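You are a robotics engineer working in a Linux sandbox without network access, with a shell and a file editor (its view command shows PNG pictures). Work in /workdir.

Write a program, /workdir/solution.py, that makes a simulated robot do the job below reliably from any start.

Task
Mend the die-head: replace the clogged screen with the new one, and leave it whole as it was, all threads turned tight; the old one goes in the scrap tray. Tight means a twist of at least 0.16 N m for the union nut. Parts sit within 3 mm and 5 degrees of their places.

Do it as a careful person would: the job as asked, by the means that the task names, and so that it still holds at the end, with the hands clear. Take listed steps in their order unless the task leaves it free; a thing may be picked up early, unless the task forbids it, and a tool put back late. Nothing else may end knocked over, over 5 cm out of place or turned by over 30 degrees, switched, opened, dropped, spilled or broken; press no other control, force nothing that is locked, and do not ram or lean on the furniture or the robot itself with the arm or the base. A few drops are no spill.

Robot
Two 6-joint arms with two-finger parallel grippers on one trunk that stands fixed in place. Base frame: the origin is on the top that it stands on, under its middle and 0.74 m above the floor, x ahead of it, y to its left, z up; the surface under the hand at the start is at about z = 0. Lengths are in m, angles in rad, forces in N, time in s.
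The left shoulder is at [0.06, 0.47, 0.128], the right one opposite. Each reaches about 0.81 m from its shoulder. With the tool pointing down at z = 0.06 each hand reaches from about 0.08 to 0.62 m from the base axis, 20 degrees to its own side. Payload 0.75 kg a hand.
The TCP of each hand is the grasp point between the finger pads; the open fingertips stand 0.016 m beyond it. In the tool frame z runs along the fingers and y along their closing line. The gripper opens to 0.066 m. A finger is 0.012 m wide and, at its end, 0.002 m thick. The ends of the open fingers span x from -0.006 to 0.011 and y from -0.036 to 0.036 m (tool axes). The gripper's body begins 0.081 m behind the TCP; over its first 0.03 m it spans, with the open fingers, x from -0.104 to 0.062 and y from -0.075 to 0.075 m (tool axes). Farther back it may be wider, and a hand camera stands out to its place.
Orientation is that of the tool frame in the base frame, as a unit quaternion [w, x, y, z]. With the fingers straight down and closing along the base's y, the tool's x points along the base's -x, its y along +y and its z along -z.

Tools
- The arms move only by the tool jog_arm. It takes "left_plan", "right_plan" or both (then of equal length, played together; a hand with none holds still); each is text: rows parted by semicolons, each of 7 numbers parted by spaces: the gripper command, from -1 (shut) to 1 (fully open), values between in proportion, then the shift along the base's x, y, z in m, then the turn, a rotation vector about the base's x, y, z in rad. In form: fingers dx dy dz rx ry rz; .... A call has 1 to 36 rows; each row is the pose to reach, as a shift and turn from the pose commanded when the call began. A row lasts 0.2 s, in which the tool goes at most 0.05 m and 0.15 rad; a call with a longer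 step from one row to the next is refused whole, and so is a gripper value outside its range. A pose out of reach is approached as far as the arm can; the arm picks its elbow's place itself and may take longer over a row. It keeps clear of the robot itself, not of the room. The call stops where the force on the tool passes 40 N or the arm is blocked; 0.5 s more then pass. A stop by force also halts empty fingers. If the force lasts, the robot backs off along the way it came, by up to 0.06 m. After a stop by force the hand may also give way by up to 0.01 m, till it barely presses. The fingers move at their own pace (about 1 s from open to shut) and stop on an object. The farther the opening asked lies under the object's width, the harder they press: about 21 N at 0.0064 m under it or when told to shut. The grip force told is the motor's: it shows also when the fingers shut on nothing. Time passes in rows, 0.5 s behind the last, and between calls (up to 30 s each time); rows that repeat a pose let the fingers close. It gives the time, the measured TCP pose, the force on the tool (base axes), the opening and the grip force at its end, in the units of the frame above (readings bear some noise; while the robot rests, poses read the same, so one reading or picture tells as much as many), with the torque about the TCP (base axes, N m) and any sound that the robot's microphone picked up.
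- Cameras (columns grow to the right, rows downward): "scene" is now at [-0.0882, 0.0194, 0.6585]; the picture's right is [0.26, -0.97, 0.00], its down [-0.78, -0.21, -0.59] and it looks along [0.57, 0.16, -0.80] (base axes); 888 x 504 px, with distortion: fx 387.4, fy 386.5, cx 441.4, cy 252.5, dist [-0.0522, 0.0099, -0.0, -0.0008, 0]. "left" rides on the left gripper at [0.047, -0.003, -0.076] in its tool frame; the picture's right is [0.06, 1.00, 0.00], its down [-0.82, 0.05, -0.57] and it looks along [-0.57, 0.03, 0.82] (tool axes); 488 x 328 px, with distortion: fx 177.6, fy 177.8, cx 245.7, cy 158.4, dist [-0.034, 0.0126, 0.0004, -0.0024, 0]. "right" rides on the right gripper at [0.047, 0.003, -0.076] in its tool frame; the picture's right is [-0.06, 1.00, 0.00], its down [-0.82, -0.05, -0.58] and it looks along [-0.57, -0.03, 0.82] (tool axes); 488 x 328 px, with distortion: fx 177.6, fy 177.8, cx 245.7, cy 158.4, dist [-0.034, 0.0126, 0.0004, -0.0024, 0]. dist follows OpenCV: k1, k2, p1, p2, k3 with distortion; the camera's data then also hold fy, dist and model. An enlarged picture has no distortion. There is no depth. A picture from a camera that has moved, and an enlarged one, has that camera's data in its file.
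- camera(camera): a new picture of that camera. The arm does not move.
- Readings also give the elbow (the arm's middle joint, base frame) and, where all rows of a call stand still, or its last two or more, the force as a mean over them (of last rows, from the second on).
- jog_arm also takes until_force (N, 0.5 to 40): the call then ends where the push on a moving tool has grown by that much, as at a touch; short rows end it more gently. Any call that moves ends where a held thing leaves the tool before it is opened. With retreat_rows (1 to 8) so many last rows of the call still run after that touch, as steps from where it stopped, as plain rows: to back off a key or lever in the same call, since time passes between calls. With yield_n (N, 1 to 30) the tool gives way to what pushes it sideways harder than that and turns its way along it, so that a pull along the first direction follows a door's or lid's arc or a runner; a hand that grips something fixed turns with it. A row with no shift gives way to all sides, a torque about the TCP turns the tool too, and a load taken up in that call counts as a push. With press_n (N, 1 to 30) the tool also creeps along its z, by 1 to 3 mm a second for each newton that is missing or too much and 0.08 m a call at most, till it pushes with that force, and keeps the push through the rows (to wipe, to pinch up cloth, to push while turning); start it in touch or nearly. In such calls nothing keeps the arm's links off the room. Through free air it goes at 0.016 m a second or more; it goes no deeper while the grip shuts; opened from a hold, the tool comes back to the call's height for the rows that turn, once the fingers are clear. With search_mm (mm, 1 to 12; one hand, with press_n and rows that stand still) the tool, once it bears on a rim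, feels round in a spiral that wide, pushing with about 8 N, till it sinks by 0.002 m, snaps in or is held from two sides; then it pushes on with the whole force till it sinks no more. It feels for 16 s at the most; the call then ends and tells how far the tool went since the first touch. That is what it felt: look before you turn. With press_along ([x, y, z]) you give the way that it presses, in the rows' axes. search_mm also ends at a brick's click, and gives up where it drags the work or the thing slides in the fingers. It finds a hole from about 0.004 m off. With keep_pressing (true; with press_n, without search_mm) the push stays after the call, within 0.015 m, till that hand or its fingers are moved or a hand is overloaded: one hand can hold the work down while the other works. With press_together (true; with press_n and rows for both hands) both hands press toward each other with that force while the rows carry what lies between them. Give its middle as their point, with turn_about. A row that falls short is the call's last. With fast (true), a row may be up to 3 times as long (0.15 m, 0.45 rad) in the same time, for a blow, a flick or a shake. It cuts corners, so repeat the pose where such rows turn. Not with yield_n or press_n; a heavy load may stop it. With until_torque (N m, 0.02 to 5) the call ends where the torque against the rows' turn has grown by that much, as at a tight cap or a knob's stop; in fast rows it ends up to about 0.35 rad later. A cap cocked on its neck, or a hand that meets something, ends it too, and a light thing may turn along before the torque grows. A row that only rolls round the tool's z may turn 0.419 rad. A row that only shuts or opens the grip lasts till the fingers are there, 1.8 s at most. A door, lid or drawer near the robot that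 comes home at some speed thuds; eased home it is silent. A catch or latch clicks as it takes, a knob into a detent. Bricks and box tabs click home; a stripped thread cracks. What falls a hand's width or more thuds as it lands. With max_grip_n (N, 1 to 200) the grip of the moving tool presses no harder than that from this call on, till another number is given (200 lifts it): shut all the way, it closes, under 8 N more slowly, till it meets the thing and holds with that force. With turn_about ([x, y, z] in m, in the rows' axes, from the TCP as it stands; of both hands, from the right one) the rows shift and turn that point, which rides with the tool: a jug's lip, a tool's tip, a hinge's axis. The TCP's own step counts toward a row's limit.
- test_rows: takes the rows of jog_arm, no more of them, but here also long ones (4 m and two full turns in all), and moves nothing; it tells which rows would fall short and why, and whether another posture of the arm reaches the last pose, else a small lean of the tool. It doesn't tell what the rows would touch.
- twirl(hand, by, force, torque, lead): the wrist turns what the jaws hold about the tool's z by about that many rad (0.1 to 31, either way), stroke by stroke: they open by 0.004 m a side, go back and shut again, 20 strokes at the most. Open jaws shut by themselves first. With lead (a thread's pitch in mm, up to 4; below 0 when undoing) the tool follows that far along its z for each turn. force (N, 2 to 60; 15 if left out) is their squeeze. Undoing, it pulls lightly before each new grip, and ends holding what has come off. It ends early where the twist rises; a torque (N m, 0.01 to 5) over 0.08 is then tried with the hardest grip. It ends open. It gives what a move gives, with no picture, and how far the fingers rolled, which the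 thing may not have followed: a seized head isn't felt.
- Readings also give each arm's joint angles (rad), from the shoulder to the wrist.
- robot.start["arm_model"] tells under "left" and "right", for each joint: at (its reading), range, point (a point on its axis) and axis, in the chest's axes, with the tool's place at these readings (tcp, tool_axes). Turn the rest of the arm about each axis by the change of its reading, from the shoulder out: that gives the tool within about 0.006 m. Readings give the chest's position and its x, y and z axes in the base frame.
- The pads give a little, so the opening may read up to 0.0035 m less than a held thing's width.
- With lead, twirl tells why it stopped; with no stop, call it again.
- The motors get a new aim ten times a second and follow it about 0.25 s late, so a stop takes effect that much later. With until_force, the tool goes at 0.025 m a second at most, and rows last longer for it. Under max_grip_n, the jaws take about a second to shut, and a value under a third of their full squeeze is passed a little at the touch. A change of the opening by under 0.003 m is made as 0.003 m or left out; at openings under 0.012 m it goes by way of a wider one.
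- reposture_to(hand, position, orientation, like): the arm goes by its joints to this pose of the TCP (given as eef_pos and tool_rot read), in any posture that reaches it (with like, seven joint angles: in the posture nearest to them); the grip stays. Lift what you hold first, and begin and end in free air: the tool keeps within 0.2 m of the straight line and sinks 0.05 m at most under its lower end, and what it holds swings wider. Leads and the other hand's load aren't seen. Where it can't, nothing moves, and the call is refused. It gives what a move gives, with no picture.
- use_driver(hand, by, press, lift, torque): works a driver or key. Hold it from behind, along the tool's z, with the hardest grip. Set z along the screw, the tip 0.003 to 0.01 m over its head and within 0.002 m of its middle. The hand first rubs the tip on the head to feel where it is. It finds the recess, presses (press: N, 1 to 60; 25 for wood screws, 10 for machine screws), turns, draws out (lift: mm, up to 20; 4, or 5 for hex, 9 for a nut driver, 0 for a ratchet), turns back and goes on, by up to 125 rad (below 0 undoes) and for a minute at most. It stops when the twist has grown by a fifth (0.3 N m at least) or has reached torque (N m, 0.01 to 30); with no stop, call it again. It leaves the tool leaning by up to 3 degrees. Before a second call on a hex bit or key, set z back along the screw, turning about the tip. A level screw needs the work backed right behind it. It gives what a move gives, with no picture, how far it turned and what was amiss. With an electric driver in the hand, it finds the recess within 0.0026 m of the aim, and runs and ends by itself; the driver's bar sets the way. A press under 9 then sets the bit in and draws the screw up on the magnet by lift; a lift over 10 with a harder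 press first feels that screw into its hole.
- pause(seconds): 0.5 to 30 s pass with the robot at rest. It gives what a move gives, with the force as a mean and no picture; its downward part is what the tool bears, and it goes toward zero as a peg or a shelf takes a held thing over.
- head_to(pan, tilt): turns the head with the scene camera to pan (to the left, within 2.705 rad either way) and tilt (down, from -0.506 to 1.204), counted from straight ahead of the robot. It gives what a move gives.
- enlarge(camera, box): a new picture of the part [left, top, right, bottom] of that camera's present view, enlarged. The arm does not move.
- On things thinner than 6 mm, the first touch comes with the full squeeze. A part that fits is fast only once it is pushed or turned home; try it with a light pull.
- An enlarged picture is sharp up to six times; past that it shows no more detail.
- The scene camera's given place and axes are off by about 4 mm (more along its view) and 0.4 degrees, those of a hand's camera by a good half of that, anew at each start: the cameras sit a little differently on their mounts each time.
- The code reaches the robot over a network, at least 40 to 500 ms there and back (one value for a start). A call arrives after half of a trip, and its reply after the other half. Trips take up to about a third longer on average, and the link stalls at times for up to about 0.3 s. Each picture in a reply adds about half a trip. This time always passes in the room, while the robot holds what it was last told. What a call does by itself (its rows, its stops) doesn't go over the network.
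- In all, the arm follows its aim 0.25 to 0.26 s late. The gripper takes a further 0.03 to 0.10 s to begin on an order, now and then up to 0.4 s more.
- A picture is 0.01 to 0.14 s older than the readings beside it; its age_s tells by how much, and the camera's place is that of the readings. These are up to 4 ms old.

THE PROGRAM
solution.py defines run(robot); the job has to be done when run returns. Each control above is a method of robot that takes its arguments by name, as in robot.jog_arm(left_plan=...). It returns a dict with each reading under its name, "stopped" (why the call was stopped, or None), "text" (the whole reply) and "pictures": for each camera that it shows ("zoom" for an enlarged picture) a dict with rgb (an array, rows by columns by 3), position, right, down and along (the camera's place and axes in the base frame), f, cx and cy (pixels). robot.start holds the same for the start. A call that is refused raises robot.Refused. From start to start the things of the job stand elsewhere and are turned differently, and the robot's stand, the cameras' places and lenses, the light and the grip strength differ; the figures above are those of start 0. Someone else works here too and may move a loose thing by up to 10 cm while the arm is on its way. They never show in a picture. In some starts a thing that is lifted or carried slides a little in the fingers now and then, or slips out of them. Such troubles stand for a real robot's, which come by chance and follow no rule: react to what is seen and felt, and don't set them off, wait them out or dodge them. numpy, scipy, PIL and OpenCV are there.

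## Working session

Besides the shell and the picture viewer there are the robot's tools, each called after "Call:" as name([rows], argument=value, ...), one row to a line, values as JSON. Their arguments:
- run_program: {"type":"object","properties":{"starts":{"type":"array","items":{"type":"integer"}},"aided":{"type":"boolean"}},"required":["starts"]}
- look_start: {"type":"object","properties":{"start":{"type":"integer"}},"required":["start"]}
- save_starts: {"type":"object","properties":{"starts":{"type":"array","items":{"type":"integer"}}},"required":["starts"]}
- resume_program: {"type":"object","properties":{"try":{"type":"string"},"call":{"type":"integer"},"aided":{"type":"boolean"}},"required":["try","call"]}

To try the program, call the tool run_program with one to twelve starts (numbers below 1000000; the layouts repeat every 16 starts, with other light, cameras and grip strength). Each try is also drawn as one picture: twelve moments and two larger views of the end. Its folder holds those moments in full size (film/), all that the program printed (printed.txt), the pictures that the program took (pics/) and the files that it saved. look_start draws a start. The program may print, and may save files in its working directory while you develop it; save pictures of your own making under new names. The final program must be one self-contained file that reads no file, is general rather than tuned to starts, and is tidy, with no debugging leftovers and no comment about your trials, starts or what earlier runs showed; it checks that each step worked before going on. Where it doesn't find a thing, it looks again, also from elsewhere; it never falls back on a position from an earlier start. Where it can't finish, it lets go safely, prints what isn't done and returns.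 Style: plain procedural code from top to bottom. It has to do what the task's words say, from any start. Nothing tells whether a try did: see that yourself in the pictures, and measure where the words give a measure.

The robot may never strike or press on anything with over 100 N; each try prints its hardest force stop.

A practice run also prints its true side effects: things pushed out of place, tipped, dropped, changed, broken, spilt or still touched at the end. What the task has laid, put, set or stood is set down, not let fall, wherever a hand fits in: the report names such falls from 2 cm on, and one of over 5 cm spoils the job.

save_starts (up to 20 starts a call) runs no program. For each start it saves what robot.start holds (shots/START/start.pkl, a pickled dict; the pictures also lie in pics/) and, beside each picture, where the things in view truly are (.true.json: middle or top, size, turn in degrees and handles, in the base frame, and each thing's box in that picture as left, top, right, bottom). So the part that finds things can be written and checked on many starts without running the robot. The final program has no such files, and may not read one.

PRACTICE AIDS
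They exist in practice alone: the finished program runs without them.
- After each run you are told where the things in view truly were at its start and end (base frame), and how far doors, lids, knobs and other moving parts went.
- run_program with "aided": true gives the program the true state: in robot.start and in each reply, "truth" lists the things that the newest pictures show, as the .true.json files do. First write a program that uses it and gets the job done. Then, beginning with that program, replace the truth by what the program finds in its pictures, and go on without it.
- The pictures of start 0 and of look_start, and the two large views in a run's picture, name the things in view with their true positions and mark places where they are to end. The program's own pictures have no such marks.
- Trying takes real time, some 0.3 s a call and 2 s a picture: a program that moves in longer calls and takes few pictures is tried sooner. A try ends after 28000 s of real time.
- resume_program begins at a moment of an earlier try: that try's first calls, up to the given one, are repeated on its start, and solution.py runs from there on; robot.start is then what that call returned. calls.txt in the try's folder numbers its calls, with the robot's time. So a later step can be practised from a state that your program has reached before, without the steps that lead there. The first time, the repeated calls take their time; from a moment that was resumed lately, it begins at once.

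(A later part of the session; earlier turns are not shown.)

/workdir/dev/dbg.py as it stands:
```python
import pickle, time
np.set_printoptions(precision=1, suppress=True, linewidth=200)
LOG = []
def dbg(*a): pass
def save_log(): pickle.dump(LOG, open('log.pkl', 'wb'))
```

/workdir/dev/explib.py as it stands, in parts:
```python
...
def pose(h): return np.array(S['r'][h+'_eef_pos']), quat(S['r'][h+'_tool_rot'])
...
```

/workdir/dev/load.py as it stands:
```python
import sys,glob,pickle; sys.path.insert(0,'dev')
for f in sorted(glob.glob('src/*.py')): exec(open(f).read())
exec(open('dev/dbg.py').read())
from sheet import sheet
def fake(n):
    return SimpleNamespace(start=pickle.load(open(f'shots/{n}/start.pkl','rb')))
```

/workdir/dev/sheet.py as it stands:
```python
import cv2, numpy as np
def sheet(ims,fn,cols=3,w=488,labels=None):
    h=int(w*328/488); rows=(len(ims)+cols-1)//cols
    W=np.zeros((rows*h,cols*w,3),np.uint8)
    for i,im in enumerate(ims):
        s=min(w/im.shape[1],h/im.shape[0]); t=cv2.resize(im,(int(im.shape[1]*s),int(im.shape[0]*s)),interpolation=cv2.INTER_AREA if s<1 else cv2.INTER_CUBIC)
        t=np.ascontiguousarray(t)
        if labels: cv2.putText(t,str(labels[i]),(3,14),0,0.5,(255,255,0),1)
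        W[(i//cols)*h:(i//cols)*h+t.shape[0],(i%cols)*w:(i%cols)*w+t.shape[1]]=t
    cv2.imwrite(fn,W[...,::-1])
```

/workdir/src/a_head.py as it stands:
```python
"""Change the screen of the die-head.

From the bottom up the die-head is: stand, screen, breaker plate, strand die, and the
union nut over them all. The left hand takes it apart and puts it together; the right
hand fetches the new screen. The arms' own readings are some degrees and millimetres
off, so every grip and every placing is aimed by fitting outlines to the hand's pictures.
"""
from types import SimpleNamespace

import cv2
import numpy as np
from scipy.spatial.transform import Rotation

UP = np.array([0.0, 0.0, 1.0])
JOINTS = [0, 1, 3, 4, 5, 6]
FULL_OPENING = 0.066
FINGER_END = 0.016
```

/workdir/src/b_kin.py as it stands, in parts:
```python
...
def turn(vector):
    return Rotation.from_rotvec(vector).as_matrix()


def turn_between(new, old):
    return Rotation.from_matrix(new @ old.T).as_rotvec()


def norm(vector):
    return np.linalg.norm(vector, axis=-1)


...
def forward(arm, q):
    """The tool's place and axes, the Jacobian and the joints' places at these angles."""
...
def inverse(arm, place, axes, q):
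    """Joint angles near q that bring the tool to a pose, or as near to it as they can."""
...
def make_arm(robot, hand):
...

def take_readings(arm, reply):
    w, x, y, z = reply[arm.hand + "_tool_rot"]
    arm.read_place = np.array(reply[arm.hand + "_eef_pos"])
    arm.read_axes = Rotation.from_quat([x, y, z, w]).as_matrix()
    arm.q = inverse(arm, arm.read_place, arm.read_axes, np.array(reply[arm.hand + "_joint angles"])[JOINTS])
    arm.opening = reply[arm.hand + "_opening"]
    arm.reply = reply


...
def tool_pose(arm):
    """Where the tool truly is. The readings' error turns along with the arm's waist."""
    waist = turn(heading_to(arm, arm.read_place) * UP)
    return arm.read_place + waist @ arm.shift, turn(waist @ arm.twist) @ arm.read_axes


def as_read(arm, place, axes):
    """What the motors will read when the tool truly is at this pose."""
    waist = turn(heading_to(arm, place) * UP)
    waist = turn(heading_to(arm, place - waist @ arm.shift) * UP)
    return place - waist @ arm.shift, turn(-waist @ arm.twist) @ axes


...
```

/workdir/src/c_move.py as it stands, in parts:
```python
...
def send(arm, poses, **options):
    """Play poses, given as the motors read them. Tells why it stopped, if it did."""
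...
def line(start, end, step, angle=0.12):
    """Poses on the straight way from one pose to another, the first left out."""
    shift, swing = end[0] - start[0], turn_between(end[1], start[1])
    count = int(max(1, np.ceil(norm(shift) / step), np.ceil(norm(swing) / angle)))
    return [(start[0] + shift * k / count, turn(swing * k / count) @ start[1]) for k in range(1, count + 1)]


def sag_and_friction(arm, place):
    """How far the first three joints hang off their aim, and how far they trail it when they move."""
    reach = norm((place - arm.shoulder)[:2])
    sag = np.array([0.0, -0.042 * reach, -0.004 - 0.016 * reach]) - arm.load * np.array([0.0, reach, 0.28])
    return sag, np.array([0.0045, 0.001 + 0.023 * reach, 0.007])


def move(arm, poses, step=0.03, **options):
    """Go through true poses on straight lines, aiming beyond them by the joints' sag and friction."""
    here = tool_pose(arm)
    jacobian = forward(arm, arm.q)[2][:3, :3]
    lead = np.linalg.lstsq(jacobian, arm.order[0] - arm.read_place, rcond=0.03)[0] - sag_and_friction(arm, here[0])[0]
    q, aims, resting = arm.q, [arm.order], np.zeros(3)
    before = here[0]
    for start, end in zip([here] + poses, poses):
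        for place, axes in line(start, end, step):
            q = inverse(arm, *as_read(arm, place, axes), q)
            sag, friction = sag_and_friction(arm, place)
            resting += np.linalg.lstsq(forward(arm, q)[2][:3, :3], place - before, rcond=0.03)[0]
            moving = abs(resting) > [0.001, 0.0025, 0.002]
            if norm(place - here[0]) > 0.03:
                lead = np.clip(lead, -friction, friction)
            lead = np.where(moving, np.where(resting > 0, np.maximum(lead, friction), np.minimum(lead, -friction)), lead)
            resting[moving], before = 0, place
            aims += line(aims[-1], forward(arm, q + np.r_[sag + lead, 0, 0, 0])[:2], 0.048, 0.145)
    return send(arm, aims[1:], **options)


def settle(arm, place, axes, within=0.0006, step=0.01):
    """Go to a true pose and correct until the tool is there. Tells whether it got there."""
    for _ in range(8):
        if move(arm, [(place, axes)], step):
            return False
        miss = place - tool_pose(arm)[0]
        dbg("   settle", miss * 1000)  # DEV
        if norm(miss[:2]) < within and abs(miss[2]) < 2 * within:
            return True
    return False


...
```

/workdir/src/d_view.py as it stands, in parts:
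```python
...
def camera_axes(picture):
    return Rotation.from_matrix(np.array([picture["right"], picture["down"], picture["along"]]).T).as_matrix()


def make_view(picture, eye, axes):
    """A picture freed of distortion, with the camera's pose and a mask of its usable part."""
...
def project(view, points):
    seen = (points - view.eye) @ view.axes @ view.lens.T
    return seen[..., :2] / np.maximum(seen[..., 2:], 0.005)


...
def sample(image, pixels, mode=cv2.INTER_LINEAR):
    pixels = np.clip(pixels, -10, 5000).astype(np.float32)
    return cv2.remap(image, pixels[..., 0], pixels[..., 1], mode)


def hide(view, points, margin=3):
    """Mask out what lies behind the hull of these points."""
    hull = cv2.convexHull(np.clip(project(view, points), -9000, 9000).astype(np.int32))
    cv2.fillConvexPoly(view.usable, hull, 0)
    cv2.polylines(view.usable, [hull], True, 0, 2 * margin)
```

```bash
cd /workdir; cat > dev/an7.py <<'EOF'
exec(open('dev/load.py').read())
for n in (5,3):
    arm=make_arm(fake(n),'left'); D=pickle.load(open(f'runs/012_start{n}/d.pkl','rb'))
    for b in range(5):
        B=D[31*b:31*b+31]; q=np.array([d['q'] for d in B]); qc=np.array([inverse(arm,*d['order'],d['q']) for d in B])
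        J=forward(arm,q.mean(0))[2][:3,:3]; qe=np.array([np.linalg.solve(J,d['p']) for d in B]); e=np.array([np.linalg.solve(J,d['order'][0]-d['p']) for d in B])[1:]*1e3
        dq=np.diff(qe,axis=0); o=''
        for j in range(3):
            a,c=e[dq[:,j]>.004,j],e[dq[:,j]<-.004,j]; o+=' | +%5.1f(%.1f) -%5.1f(%.1f)'%(a.mean(),a.std(),c.mean(),c.std())
        print(n,'r %.2f z %.2f'%(norm((B[0]['p']-arm.shoulder)[:2]),B[0]['p'][2]),o)
        e=(qc-q)[1:]*1e3; dq=np.diff(q,axis=0); o=''
        for j in range(6):
            a,c=e[dq[:,j]>.003,j],e[dq[:,j]<-.003,j]; o+=' | +%5.1f(%.1f) -%5.1f(%.1f)'%(a.mean(),a.std(),c.mean(),c.std())
        print('        full   ',o)
EOF
python3 dev/an7.py 2>/dev/null
```

```text
5 r 0.38 z 0.15  | +  4.6(0.7) - -5.0(1.2) | + -7.6(7.8) --23.1(6.3) | + -6.9(6.3) --10.1(6.6)
        full     | +  5.7(0.7) - -4.2(0.8) | + -3.9(1.5) --25.3(1.7) | + -2.0(2.4) --17.5(1.5) | +  nan(nan) -  nan(nan) | +  1.6(1.1) - -2.0(1.2) | +  3.4(0.7) - -5.4(0.0)
5 r 0.40 z 0.06  | +  5.8(1.8) - -5.1(0.6) | + -5.5(4.4) --24.6(6.4) | +-10.1(5.8) --11.4(6.0)
        full     | +  6.3(1.5) - -4.1(1.3) | + -5.7(1.8) --28.4(0.7) | + -1.1(1.9) --15.6(1.8) | +  nan(nan) -  nan(nan) | + -0.4(1.4) - -4.1(1.9) | +  7.6(2.1) - -1.3(2.1)
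5 r 0.52 z 0.06  | +  4.7(1.0) - -4.2(1.4) | +-14.4(8.9) --31.8(10.1) | + -5.1(7.5) - -9.2(7.7)
        full     | +  4.3(1.3) - -5.4(1.5) | +-10.3(6.4) --35.4(4.1) | + -2.7(3.8) --18.5(7.2) | +  nan(nan) -  nan(nan) | +  4.1(2.6) - -0.9(2.6) | +  3.2(0.1) - -4.8(1.4)
5 r 0.52 z 0.13  | +  6.0(0.6) - -4.5(0.0) | +-18.6(9.0) --28.8(8.3) | + -8.9(6.3) - -9.0(7.6)
        full     | +  5.2(0.5) - -5.1(0.2) | +-11.6(5.9) --30.2(6.8) | + -4.0(7.8) --21.1(5.8) | +  nan(nan) -  nan(nan) | +  4.1(2.7) - -2.3(2.5) | +  2.8(2.2) - -4.1(0.4)
5 r 0.24 z 0.08  | +  4.6(1.4) - -7.6(0.9) | + -1.1(3.2) --16.3(4.3) | + -9.4(6.5) - -6.9(7.9)
        full     | +  3.9(1.7) - -7.4(2.4) | + -2.9(1.6) --14.2(3.8) | +  1.5(1.6) --14.5(1.7) | +  nan(nan) -  1.1(0.0) | + -1.2(2.5) - -4.4(1.4) | + -1.2(1.6) --10.2(2.8)
3 r 0.38 z 0.15  | +  6.9(1.1) - -3.3(0.6) | + -8.4(6.8) --23.7(6.4) | + -7.2(5.7) - -9.3(6.4)
        full     | +  5.5(2.1) - -3.3(0.6) | + -4.4(2.9) --23.8(1.4) | + -3.7(2.4) --18.8(3.0) | +  0.5(0.0) -  nan(nan) | +  3.3(2.9) -  0.4(1.5) | +  2.6(5.3) - -6.0(0.0)
3 r 0.40 z 0.06  | +  3.7(1.3) - -4.9(0.9) | + -6.7(3.8) --26.1(6.1) | + -9.0(5.8) - -9.7(6.4)
        full     | +  3.7(1.6) - -4.9(0.8) | + -6.7(1.1) --28.0(2.3) | +  0.9(1.4) --14.8(2.4) | +  nan(nan) -  nan(nan) | + -0.1(1.7) - -3.6(2.0) | +  4.5(1.6) - -5.7(0.9)
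3 r 0.52 z 0.06  | +  4.4(0.4) - -4.9(0.3) | +-14.8(9.2) --31.1(9.8) | + -7.0(6.7) --10.4(6.3)
        full     | +  3.9(0.1) - -5.3(0.0) | + -8.8(1.4) --37.3(2.7) | + -1.0(3.9) --16.5(2.4) | +  nan(nan) -  nan(nan) | +  1.1(1.6) - -2.0(2.5) | +  3.8(0.2) - -8.0(1.2)
3 r 0.52 z 0.13  | +  4.1(0.6) - -4.5(1.1) | +-20.6(9.6) --29.2(9.1) | + -6.9(5.8) - -8.1(7.4)
        full     | +  3.7(1.0) - -4.9(1.1) | + -7.3(2.0) --37.1(1.8) | +  0.0(5.2) --16.9(5.2) | +  nan(nan) -  nan(nan) | +  1.6(2.0) - -2.3(3.1) | +  4.1(0.4) - -6.0(1.3)
3 r 0.24 z 0.07  | +  6.2(1.9) - -5.2(1.7) | + -2.4(3.6) --18.1(3.4) | +-10.0(5.3) - -8.0(7.0)
        full     | +  5.1(1.7) - -5.1(1.9) | + -2.5(1.3) --14.2(2.1) | + -2.3(4.3) --15.7(1.4) | +  nan(nan) -  nan(nan) | +  3.0(2.3) - -2.2(1.3) | +  8.2(1.7) - -5.9(2.0)
```

```bash
cd /workdir; python3 - <<'EOF'
s=open('src/c_move.py').read()
a=s.index('def sag_and_friction'); b=s.index('def settle')
s=s[:a]+'''def sag_and_friction(arm, place):
    """How far each joint hangs off its aim, and how far it trails the aim when it moves."""
    reach = norm((place - arm.shoulder)[:2])
    shoulder = 0.051 * reach - 0.0038
    burden = arm.load * np.array([0, 0.0037 * reach, 0.00075, 0, 0, 0])
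    sag = -np.array([0, shoulder, 0.0092, 0, 0, 0]) - burden
    return sag, np.array([0.0043, 0.6 * shoulder, 0.007, 0.002, 0.001, 0.003]) + 0.2 * burden


def move(arm, poses, step=0.03, **options):
    """Go through true poses on straight lines, aiming beyond them by the joints' sag and friction."""
    here, q, aims = tool_pose(arm), arm.q, [arm.order]
    lead = inverse(arm, *arm.order, q) - q - sag_and_friction(arm, here[0])[0]
    resting = q
    for start, end in zip([here] + poses, poses):
        for place, axes in line(start, end, step):
            q = inverse(arm, *as_read(arm, place, axes), q)
            sag, friction = sag_and_friction(arm, place)
            spare = 1.0 if norm(place - here[0]) > 0.012 else 2.0
            lead = np.clip(lead, -spare * friction - 0.002, spare * friction + 0.002)
            way = np.sign(q - resting) * (abs(q - resting) > 0.0012)
            lead = np.where(way != 0, way * np.maximum(way * lead, friction), lead)
            resting = np.where(way != 0, q, resting)
            aims += line(aims[-1], forward(arm, q + sag + lead)[:2], 0.048, 0.145)
    return send(arm, aims[1:], **options)


'''+s[b:]
open('src/c_move.py','w').write(s)
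s=open('src/b_kin.py').read()
a=s.index('def take_readings'); b=s.index('    arm.opening =')
s=s[:a]+'''def take_readings(arm, reply):
    q = np.array(reply[arm.hand + "_joint angles"])[JOINTS]
    tcp, _, jacobian, _ = forward(arm, q)
    arm.q = q + np.linalg.pinv(jacobian[:3]) @ (reply[arm.hand + "_eef_pos"] - tcp)
    arm.read_place, arm.read_axes = forward(arm, arm.q)[:2]
'''+s[b:]
open('src/b_kin.py','w').write(s)
EOF
cat > src/e_fit.py <<'EOF'
# ---------------------------------------------------------------- fitting outlines
# An outline is an array with one row for each edge point, in the thing's own frame: the point,
# the edge's direction, the outward direction, and the change of colour that is expected
# outward across it (zero where any edge will do).

def edge_rows(points, along, outward, cue=(0, 0, 0)):
    return np.hstack(np.broadcast_arrays(points, along, outward, np.asarray(cue, float)))


def straight_edge(start, end, outward, count, cue=(0, 0, 0)):
    start, end = np.asarray(start), np.asarray(end)
    return edge_rows(start + np.linspace(0.06, 0.94, count)[:, None] * (end - start), end - start, outward, cue)


def spokes(count):
    angles = np.linspace(0, 2 * np.pi, count, endpoint=False)
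    return np.stack([np.cos(angles), np.sin(angles), np.zeros(count)], -1)


def round_edge(radius, height, count=48, cue=(0, 0, 0)):
    return edge_rows(spokes(count) * radius + height * UP, np.cross(UP, spokes(count)), spokes(count), cue)


def in_sight(points, profile, eye):
    """Which points are not hidden from the eye by a turned body with this profile."""
    radii, heights = np.array(profile).T
    levels = np.arange(heights[0] + 0.00025, heights[-1], 0.0005)
    share = (levels - points[:, 2:]) / (eye[2] - points[:, 2:])
    ray = points[:, None, :2] + share[..., None] * (eye[:2] - points[:, None, :2])
    return ~((share > 0) & (norm(ray) < np.interp(levels, heights, radii) - 0.0001)).any(1)


def part_outline(shape, eye):
    """The visible rims and flanks of a turned part."""
    rows = [round_edge(radius, height) for radius, height in shape.rims]
    for (radius, low), (next_radius, high) in zip(shape.profile, shape.profile[1:]):
        if radius == next_radius and high - low > 0.01 and norm(eye[:2]) > 1.3 * radius:
            for side in (-1, 1):
                angle = np.arctan2(eye[1], eye[0]) + side * np.arccos(radius / norm(eye[:2]))
                out = np.array([np.cos(angle), np.sin(angle), 0])
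                rows.append(straight_edge(out * radius + low * UP, out * radius + high * UP, out, int((high - low) / 0.003)))
    rows = np.vstack(rows)
    return rows[in_sight(rows[:, :3], shape.profile, eye)]


def edge_normals(view, rows, place, axes):
    """The edge points in the picture, and the outward normals there."""
    points = place + rows[:, :3] @ axes.T
    pixels = project(view, points)
    along = project(view, points + 1e-3 * rows[:, 3:6] @ axes.T) - pixels
    outward = project(view, points + 1e-3 * rows[:, 6:9] @ axes.T) - pixels
    normals = along[:, ::-1] * [1, -1] / (norm(along)[:, None] + 1e-12)
    return pixels, normals * np.sign((normals * outward).sum(1))[:, None]


def match_edges(view, rows, place, axes, reach):
    """For each edge point the clearest edge of the picture within reach (pixels) across it."""
    pixels, normals = edge_normals(view, rows, place, axes)
    steps = np.arange(-np.ceil(2 * reach) - 1, np.ceil(2 * reach) + 2) / 2
    track = pixels[:, None] + normals[:, None] * steps[:, None]
    slope = np.gradient(np.sqrt(np.maximum(sample(view.rgb, track), 0) + 10), 0.5, axis=1)
    cue = rows[:, None, 9:]
    strength = np.where(cue.any(2), (slope * cue).sum(2), norm(slope)) * (1 - 0.4 * (steps / steps[-1]) ** 2)
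    usable = sample(view.usable, track, cv2.INTER_NEAREST) > 0
    before, middle, after = strength[:, :-2], strength[:, 1:-1], strength[:, 2:]
    peaks = np.where((middle > before) & (middle >= after) & usable[:, 1:-1], middle, 0)
    best = np.arange(len(rows)), peaks.argmax(1)
    bend = np.minimum(before[best] - 2 * middle[best] + after[best], -1e-6)
    offset = steps[1:-1][best[1]] + np.clip(0.25 * (before[best] - after[best]) / bend, -0.5, 0.5)
    seen = usable[:, len(steps) // 2]
    weight = np.clip((peaks[best] - 0.06) / 0.25, 0, 1)
    return rows[seen, :3], (pixels + normals * offset[:, None])[seen], normals[seen], weight[seen]


def fit_outline(views, outline, pose, slack, reaches):
    """Shift and turn a pose until the outline lies on the pictures' edges.

    slack tells how far each of the six freedoms may be off, in the thing's axes; reaches are the
    angles within which edges are sought, round by round. Gives the pose and the share of the
    outline that is borne out."""
    place, axes = pose
    support = 0.0
    for reach in reaches:
        found = [match_edges(view, outline((view.eye - place) @ axes), place, axes, max(1.5, reach * view.lens[0, 0]))
                 for view in views]
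        for _ in range(4):
            matrix = np.diag(1 / np.square(slack))
            pull = matrix @ np.r_[(pose[0] - place) @ axes, turn_between(pose[1], axes) @ axes]
            borne = []
            for view, (points, edges, normals, weight) in zip(views, found):
                pixels = project(view, place + points @ axes.T)
                moved = [points + 1e-5 * unit for unit in np.eye(3)] + [points + 1e-5 * np.cross(unit, points) for unit in np.eye(3)]
                slopes = ((project(view, place + np.array(moved) @ axes.T) - pixels) * normals).sum(2) / 1e-5
                miss = ((edges - pixels) * normals).sum(1)
                scale = max(0.4, 0.2 * reach * view.lens[0, 0])
                trust = weight / (scale ** 2 + miss ** 2) / 4
                matrix += slopes * trust @ slopes.T
                pull += slopes * trust @ miss
                borne.append(weight * (abs(miss) < 0.8))
            step = np.linalg.solve(matrix, pull)
            place, axes = place + axes @ step[:3], axes @ turn(step[3:])
            support = np.concatenate(borne).sum() / max(30, len(np.concatenate(borne)))
    return (place, axes), support


def finger_corners(arm, side):
    """In the tool frame: a finger's far edge, the two ends of its tip, and its outer edge."""
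    return (FINGER + [0, arm.opening / 2, 0]) * [1, side, 1]


def hide_fingers(view, arm, pose):
    for side in (-1, 1):
        corners = pose[0] + finger_corners(arm, side) @ pose[1].T
        rays = (corners - view.eye) / ((corners - view.eye) @ view.axes[:, 2:])
        rays[[0, -1]] += 12 * (rays[[0, -1]] - rays[[1, -2]])
        hide(view, view.eye + rays)


EOF
cat >> src/a_head.py <<'EOF'
FINGER = np.array([[-0.0075, 0.0, -0.004], [-0.0004, -0.0003, 0.016], [0.0094, -0.0003, 0.016],
                   [0.0094, 0.001, 0.016], [0.0112, 0.009, -0.004]])
DISC = SimpleNamespace(
    profile=[(0.019, 0), (0.019, 0.0152), (0.0182, 0.016), (0.012, 0.016), (0.012, 0.0198), (0.0108, 0.021)],
    rims=[(0.019, 0), (0.019, 0.0152), (0.0182, 0.016), (0.012, 0.016), (0.012, 0.0198), (0.0108, 0.021)])
DIE = SimpleNamespace(
    profile=[(0.019, 0), (0.019, 0.0112), (0.0182, 0.012), (0.01, 0.012), (0.01, 0.029), (0.006, 0.034)],
    rims=[(0.019, 0), (0.019, 0.0112), (0.0182, 0.012), (0.01, 0.012), (0.01, 0.029), (0.006, 0.034)])
NUT = SimpleNamespace(
    profile=[(0.0275, 0), (0.0275, 0.061), (0.0267, 0.062)],
    rims=[(0.0275, 0), (0.0275, 0.061), (0.0267, 0.062), (0.0105, 0.062)])


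EOF
cat >> dev/load.py <<'EOF'
def oldview(l,hidef=True):
    pic=l['pic']; v=make_view(pic,pic['position'],camera_axes(pic))
    if hidef and l['tag']!='scene': hide_fingers(v,SimpleNamespace(opening=l['opening']),l['tool'])
    return v
def overlay(v,items,s=2,mask=True):
    im=v.rgb.copy()
    if mask: im[v.usable==0,2]+=35
    im=cv2.resize(np.clip(im,0,255).astype(np.uint8),None,fx=s,fy=s,interpolation=cv2.INTER_CUBIC)
    for (outline,(p,R)),col in zip(items,((255,0,0),(0,255,0),(255,255,0),(255,0,255),(0,255,255))*4):
        for u,w in project(v,p+outline((v.eye-p)@R)[:,:3]@R.T):
            if abs(u)<3000 and abs(w)<3000: cv2.circle(im,(int(((u+.5)*s-.5)*16),int(((w+.5)*s-.5)*16)),18,col,-1,cv2.LINE_AA,4)
    return im
EOF
cat > dev/geo.py <<'EOF'
exec(open('dev/load.py').read())
from scipy.optimize import least_squares
L=pickle.load(open('runs/010_start2/log.pkl','rb'))+pickle.load(open('runs/011_start2/log.pkl','rb'))
T={l['tag']:l for l in L}; c=np.array([.4385,.2493,0])
def held(t,dz,dx=.004): p,R=T[t]['tool']; return p+R@[dx,0,dz]
sets=dict(DISC=[('platesidez',[.346,.486,0]),('platefreez',[.346,.486,0]),('plateabovez',c+.05*UP),('platearoundz',c+.05*UP),('plateheldz',held('plateheldz',.02)),('screensidez',[.395,.566,0]),('screenfreez',[.395,.566,0])],
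 DIE=[('diesidez',[.366,.402,0]),('diefreez',[.366,.402,0]),('dieabovez',c+.066*UP),('diearoundz',c+.066*UP),('stackz',c+.066*UP)],
 NUT=[('nutfreez',[.446,.423,0]),('nutdownz',[.446,.423,0]),('nutdown',[.446,.423,0]),('nutheldz',c+.031*UP),('nutfree',[.446,.423,0])])
ims=[]
for name,S in sets.items():
    shape=globals()[name]; ol=lambda e:part_outline(shape,e)
    for it in range(2):
        F=[]
        for t,p in S:
            v=oldview(T[t]); best=max((fit_outline([v],ol,(np.array(p)+[a,b,0],np.eye(3)),[.005]*3+[.015,.015,1e-4],[.03,.015,.008,.005,.003]) for a in(-.004,0,.004) for b in(-.004,0,.004)),key=lambda r:r[1])
            F.append((v,best[0]))
            if it: print(t,(best[0][0]-p)*1e3,np.degrees(best[0][1][:2,2]),'%.2f'%best[1])
        out=[]
        for r,z in shape.rims:
            M=[]
            for v,(p,R) in F:
                rows=round_edge(r,z,96); rows=rows[in_sight(rows[:,:3],shape.profile,(v.eye-p)@R)]; M.append(match_edges(v,rows,p,R,2.) if len(rows) else None)
            def res(x): return np.concatenate([((project(v,p+(m[0]*[x[0]/r,x[0]/r,0]+x[1]*UP)@R.T)-m[1])*m[2]).sum(1)[m[3]>.5] for (v,(p,R)),m in zip(F,M) if m])
            s=least_squares(res,[r,z],loss='cauchy',f_scale=.4); out.append('(%.2f %.2f med %.2f)'%(*(s.x*1e3),np.median(abs(s.fun))))
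    print(name,*out)
    ims+=[overlay(v,[(ol,P)]) for v,P in (F[0],F[3])]
sheet(ims,'my/a.png',2,800)
EOF
time python3 dev/geo.py
```

```text
platesidez [ 3.6 -5.5 -1.3] [-0.2 -0.9] 0.73
platefreez [ 2.4 -5.6 -2.6] [-0.  -0.7] 0.76
plateabovez [-0.2 -0.6 -0.4] [-0.4 -0.4] 0.83
platearoundz [-0.4 -0.6 -0.5] [-0.4 -0.3] 0.83
plateheldz [ 0.9 -0.6 -0.2] [ 0.1 -1. ] 0.86
screensidez [ 3.7 -6.2 -1.7] [-0.  -0.6] 0.72
screenfreez [ 3.3 -6.6 -2.7] [-0.2 -0.4] 0.81
DISC (19.05 0.39 med 0.13) (18.97 15.27 med 0.21) (18.34 15.96 med 0.26) (12.00 15.97 med 0.19) (11.99 19.75 med 0.12) (10.78 21.01 med 0.18)
diesidez [ 0.4 -1.7  0. ] [-0.6 -0.9] 0.68
diefreez [-0.3 -3.  -1.6] [-0.8 -0.5] 0.80
dieabovez [-0.5 -0.9  0.4] [-0.8 -0.4] 0.84
diearoundz [-0.3 -0.4  0.7] [-0.2 -0.1] 0.70
stackz [-1.3 -0.7 -0.1] [-0.9 -0.3] 0.84
DIE (18.97 0.21 med 0.19) (18.95 11.01 med 0.31) (18.37 11.90 med 0.25) (10.02 11.92 med 0.19) (9.93 29.44 med 0.28) (5.96 33.94 med 0.24)
nutfreez [ 0.9 -4.8 -1.2] [-0.8  0.1] 0.68
nutdownz [ 1.4 -3.6 -1.6] [-0.1 -0.5] 0.69
nutdown [ 1.  -3.6 -1. ] [-0.2 -0.4] 0.90
nutheldz [-2.7 -0.4  1. ] [-0.5  0.2] 0.53
nutfree [ 1.  -5.1 -1.7] [-0.3  0. ] 0.94
NUT (27.47 0.04 med 0.19) (27.22 61.20 med 0.29) (26.70 62.00 med 0.27) (10.63 62.17 med 0.24)
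real	0m5.259s
user	0m5.336s
sys	0m0.096s
```

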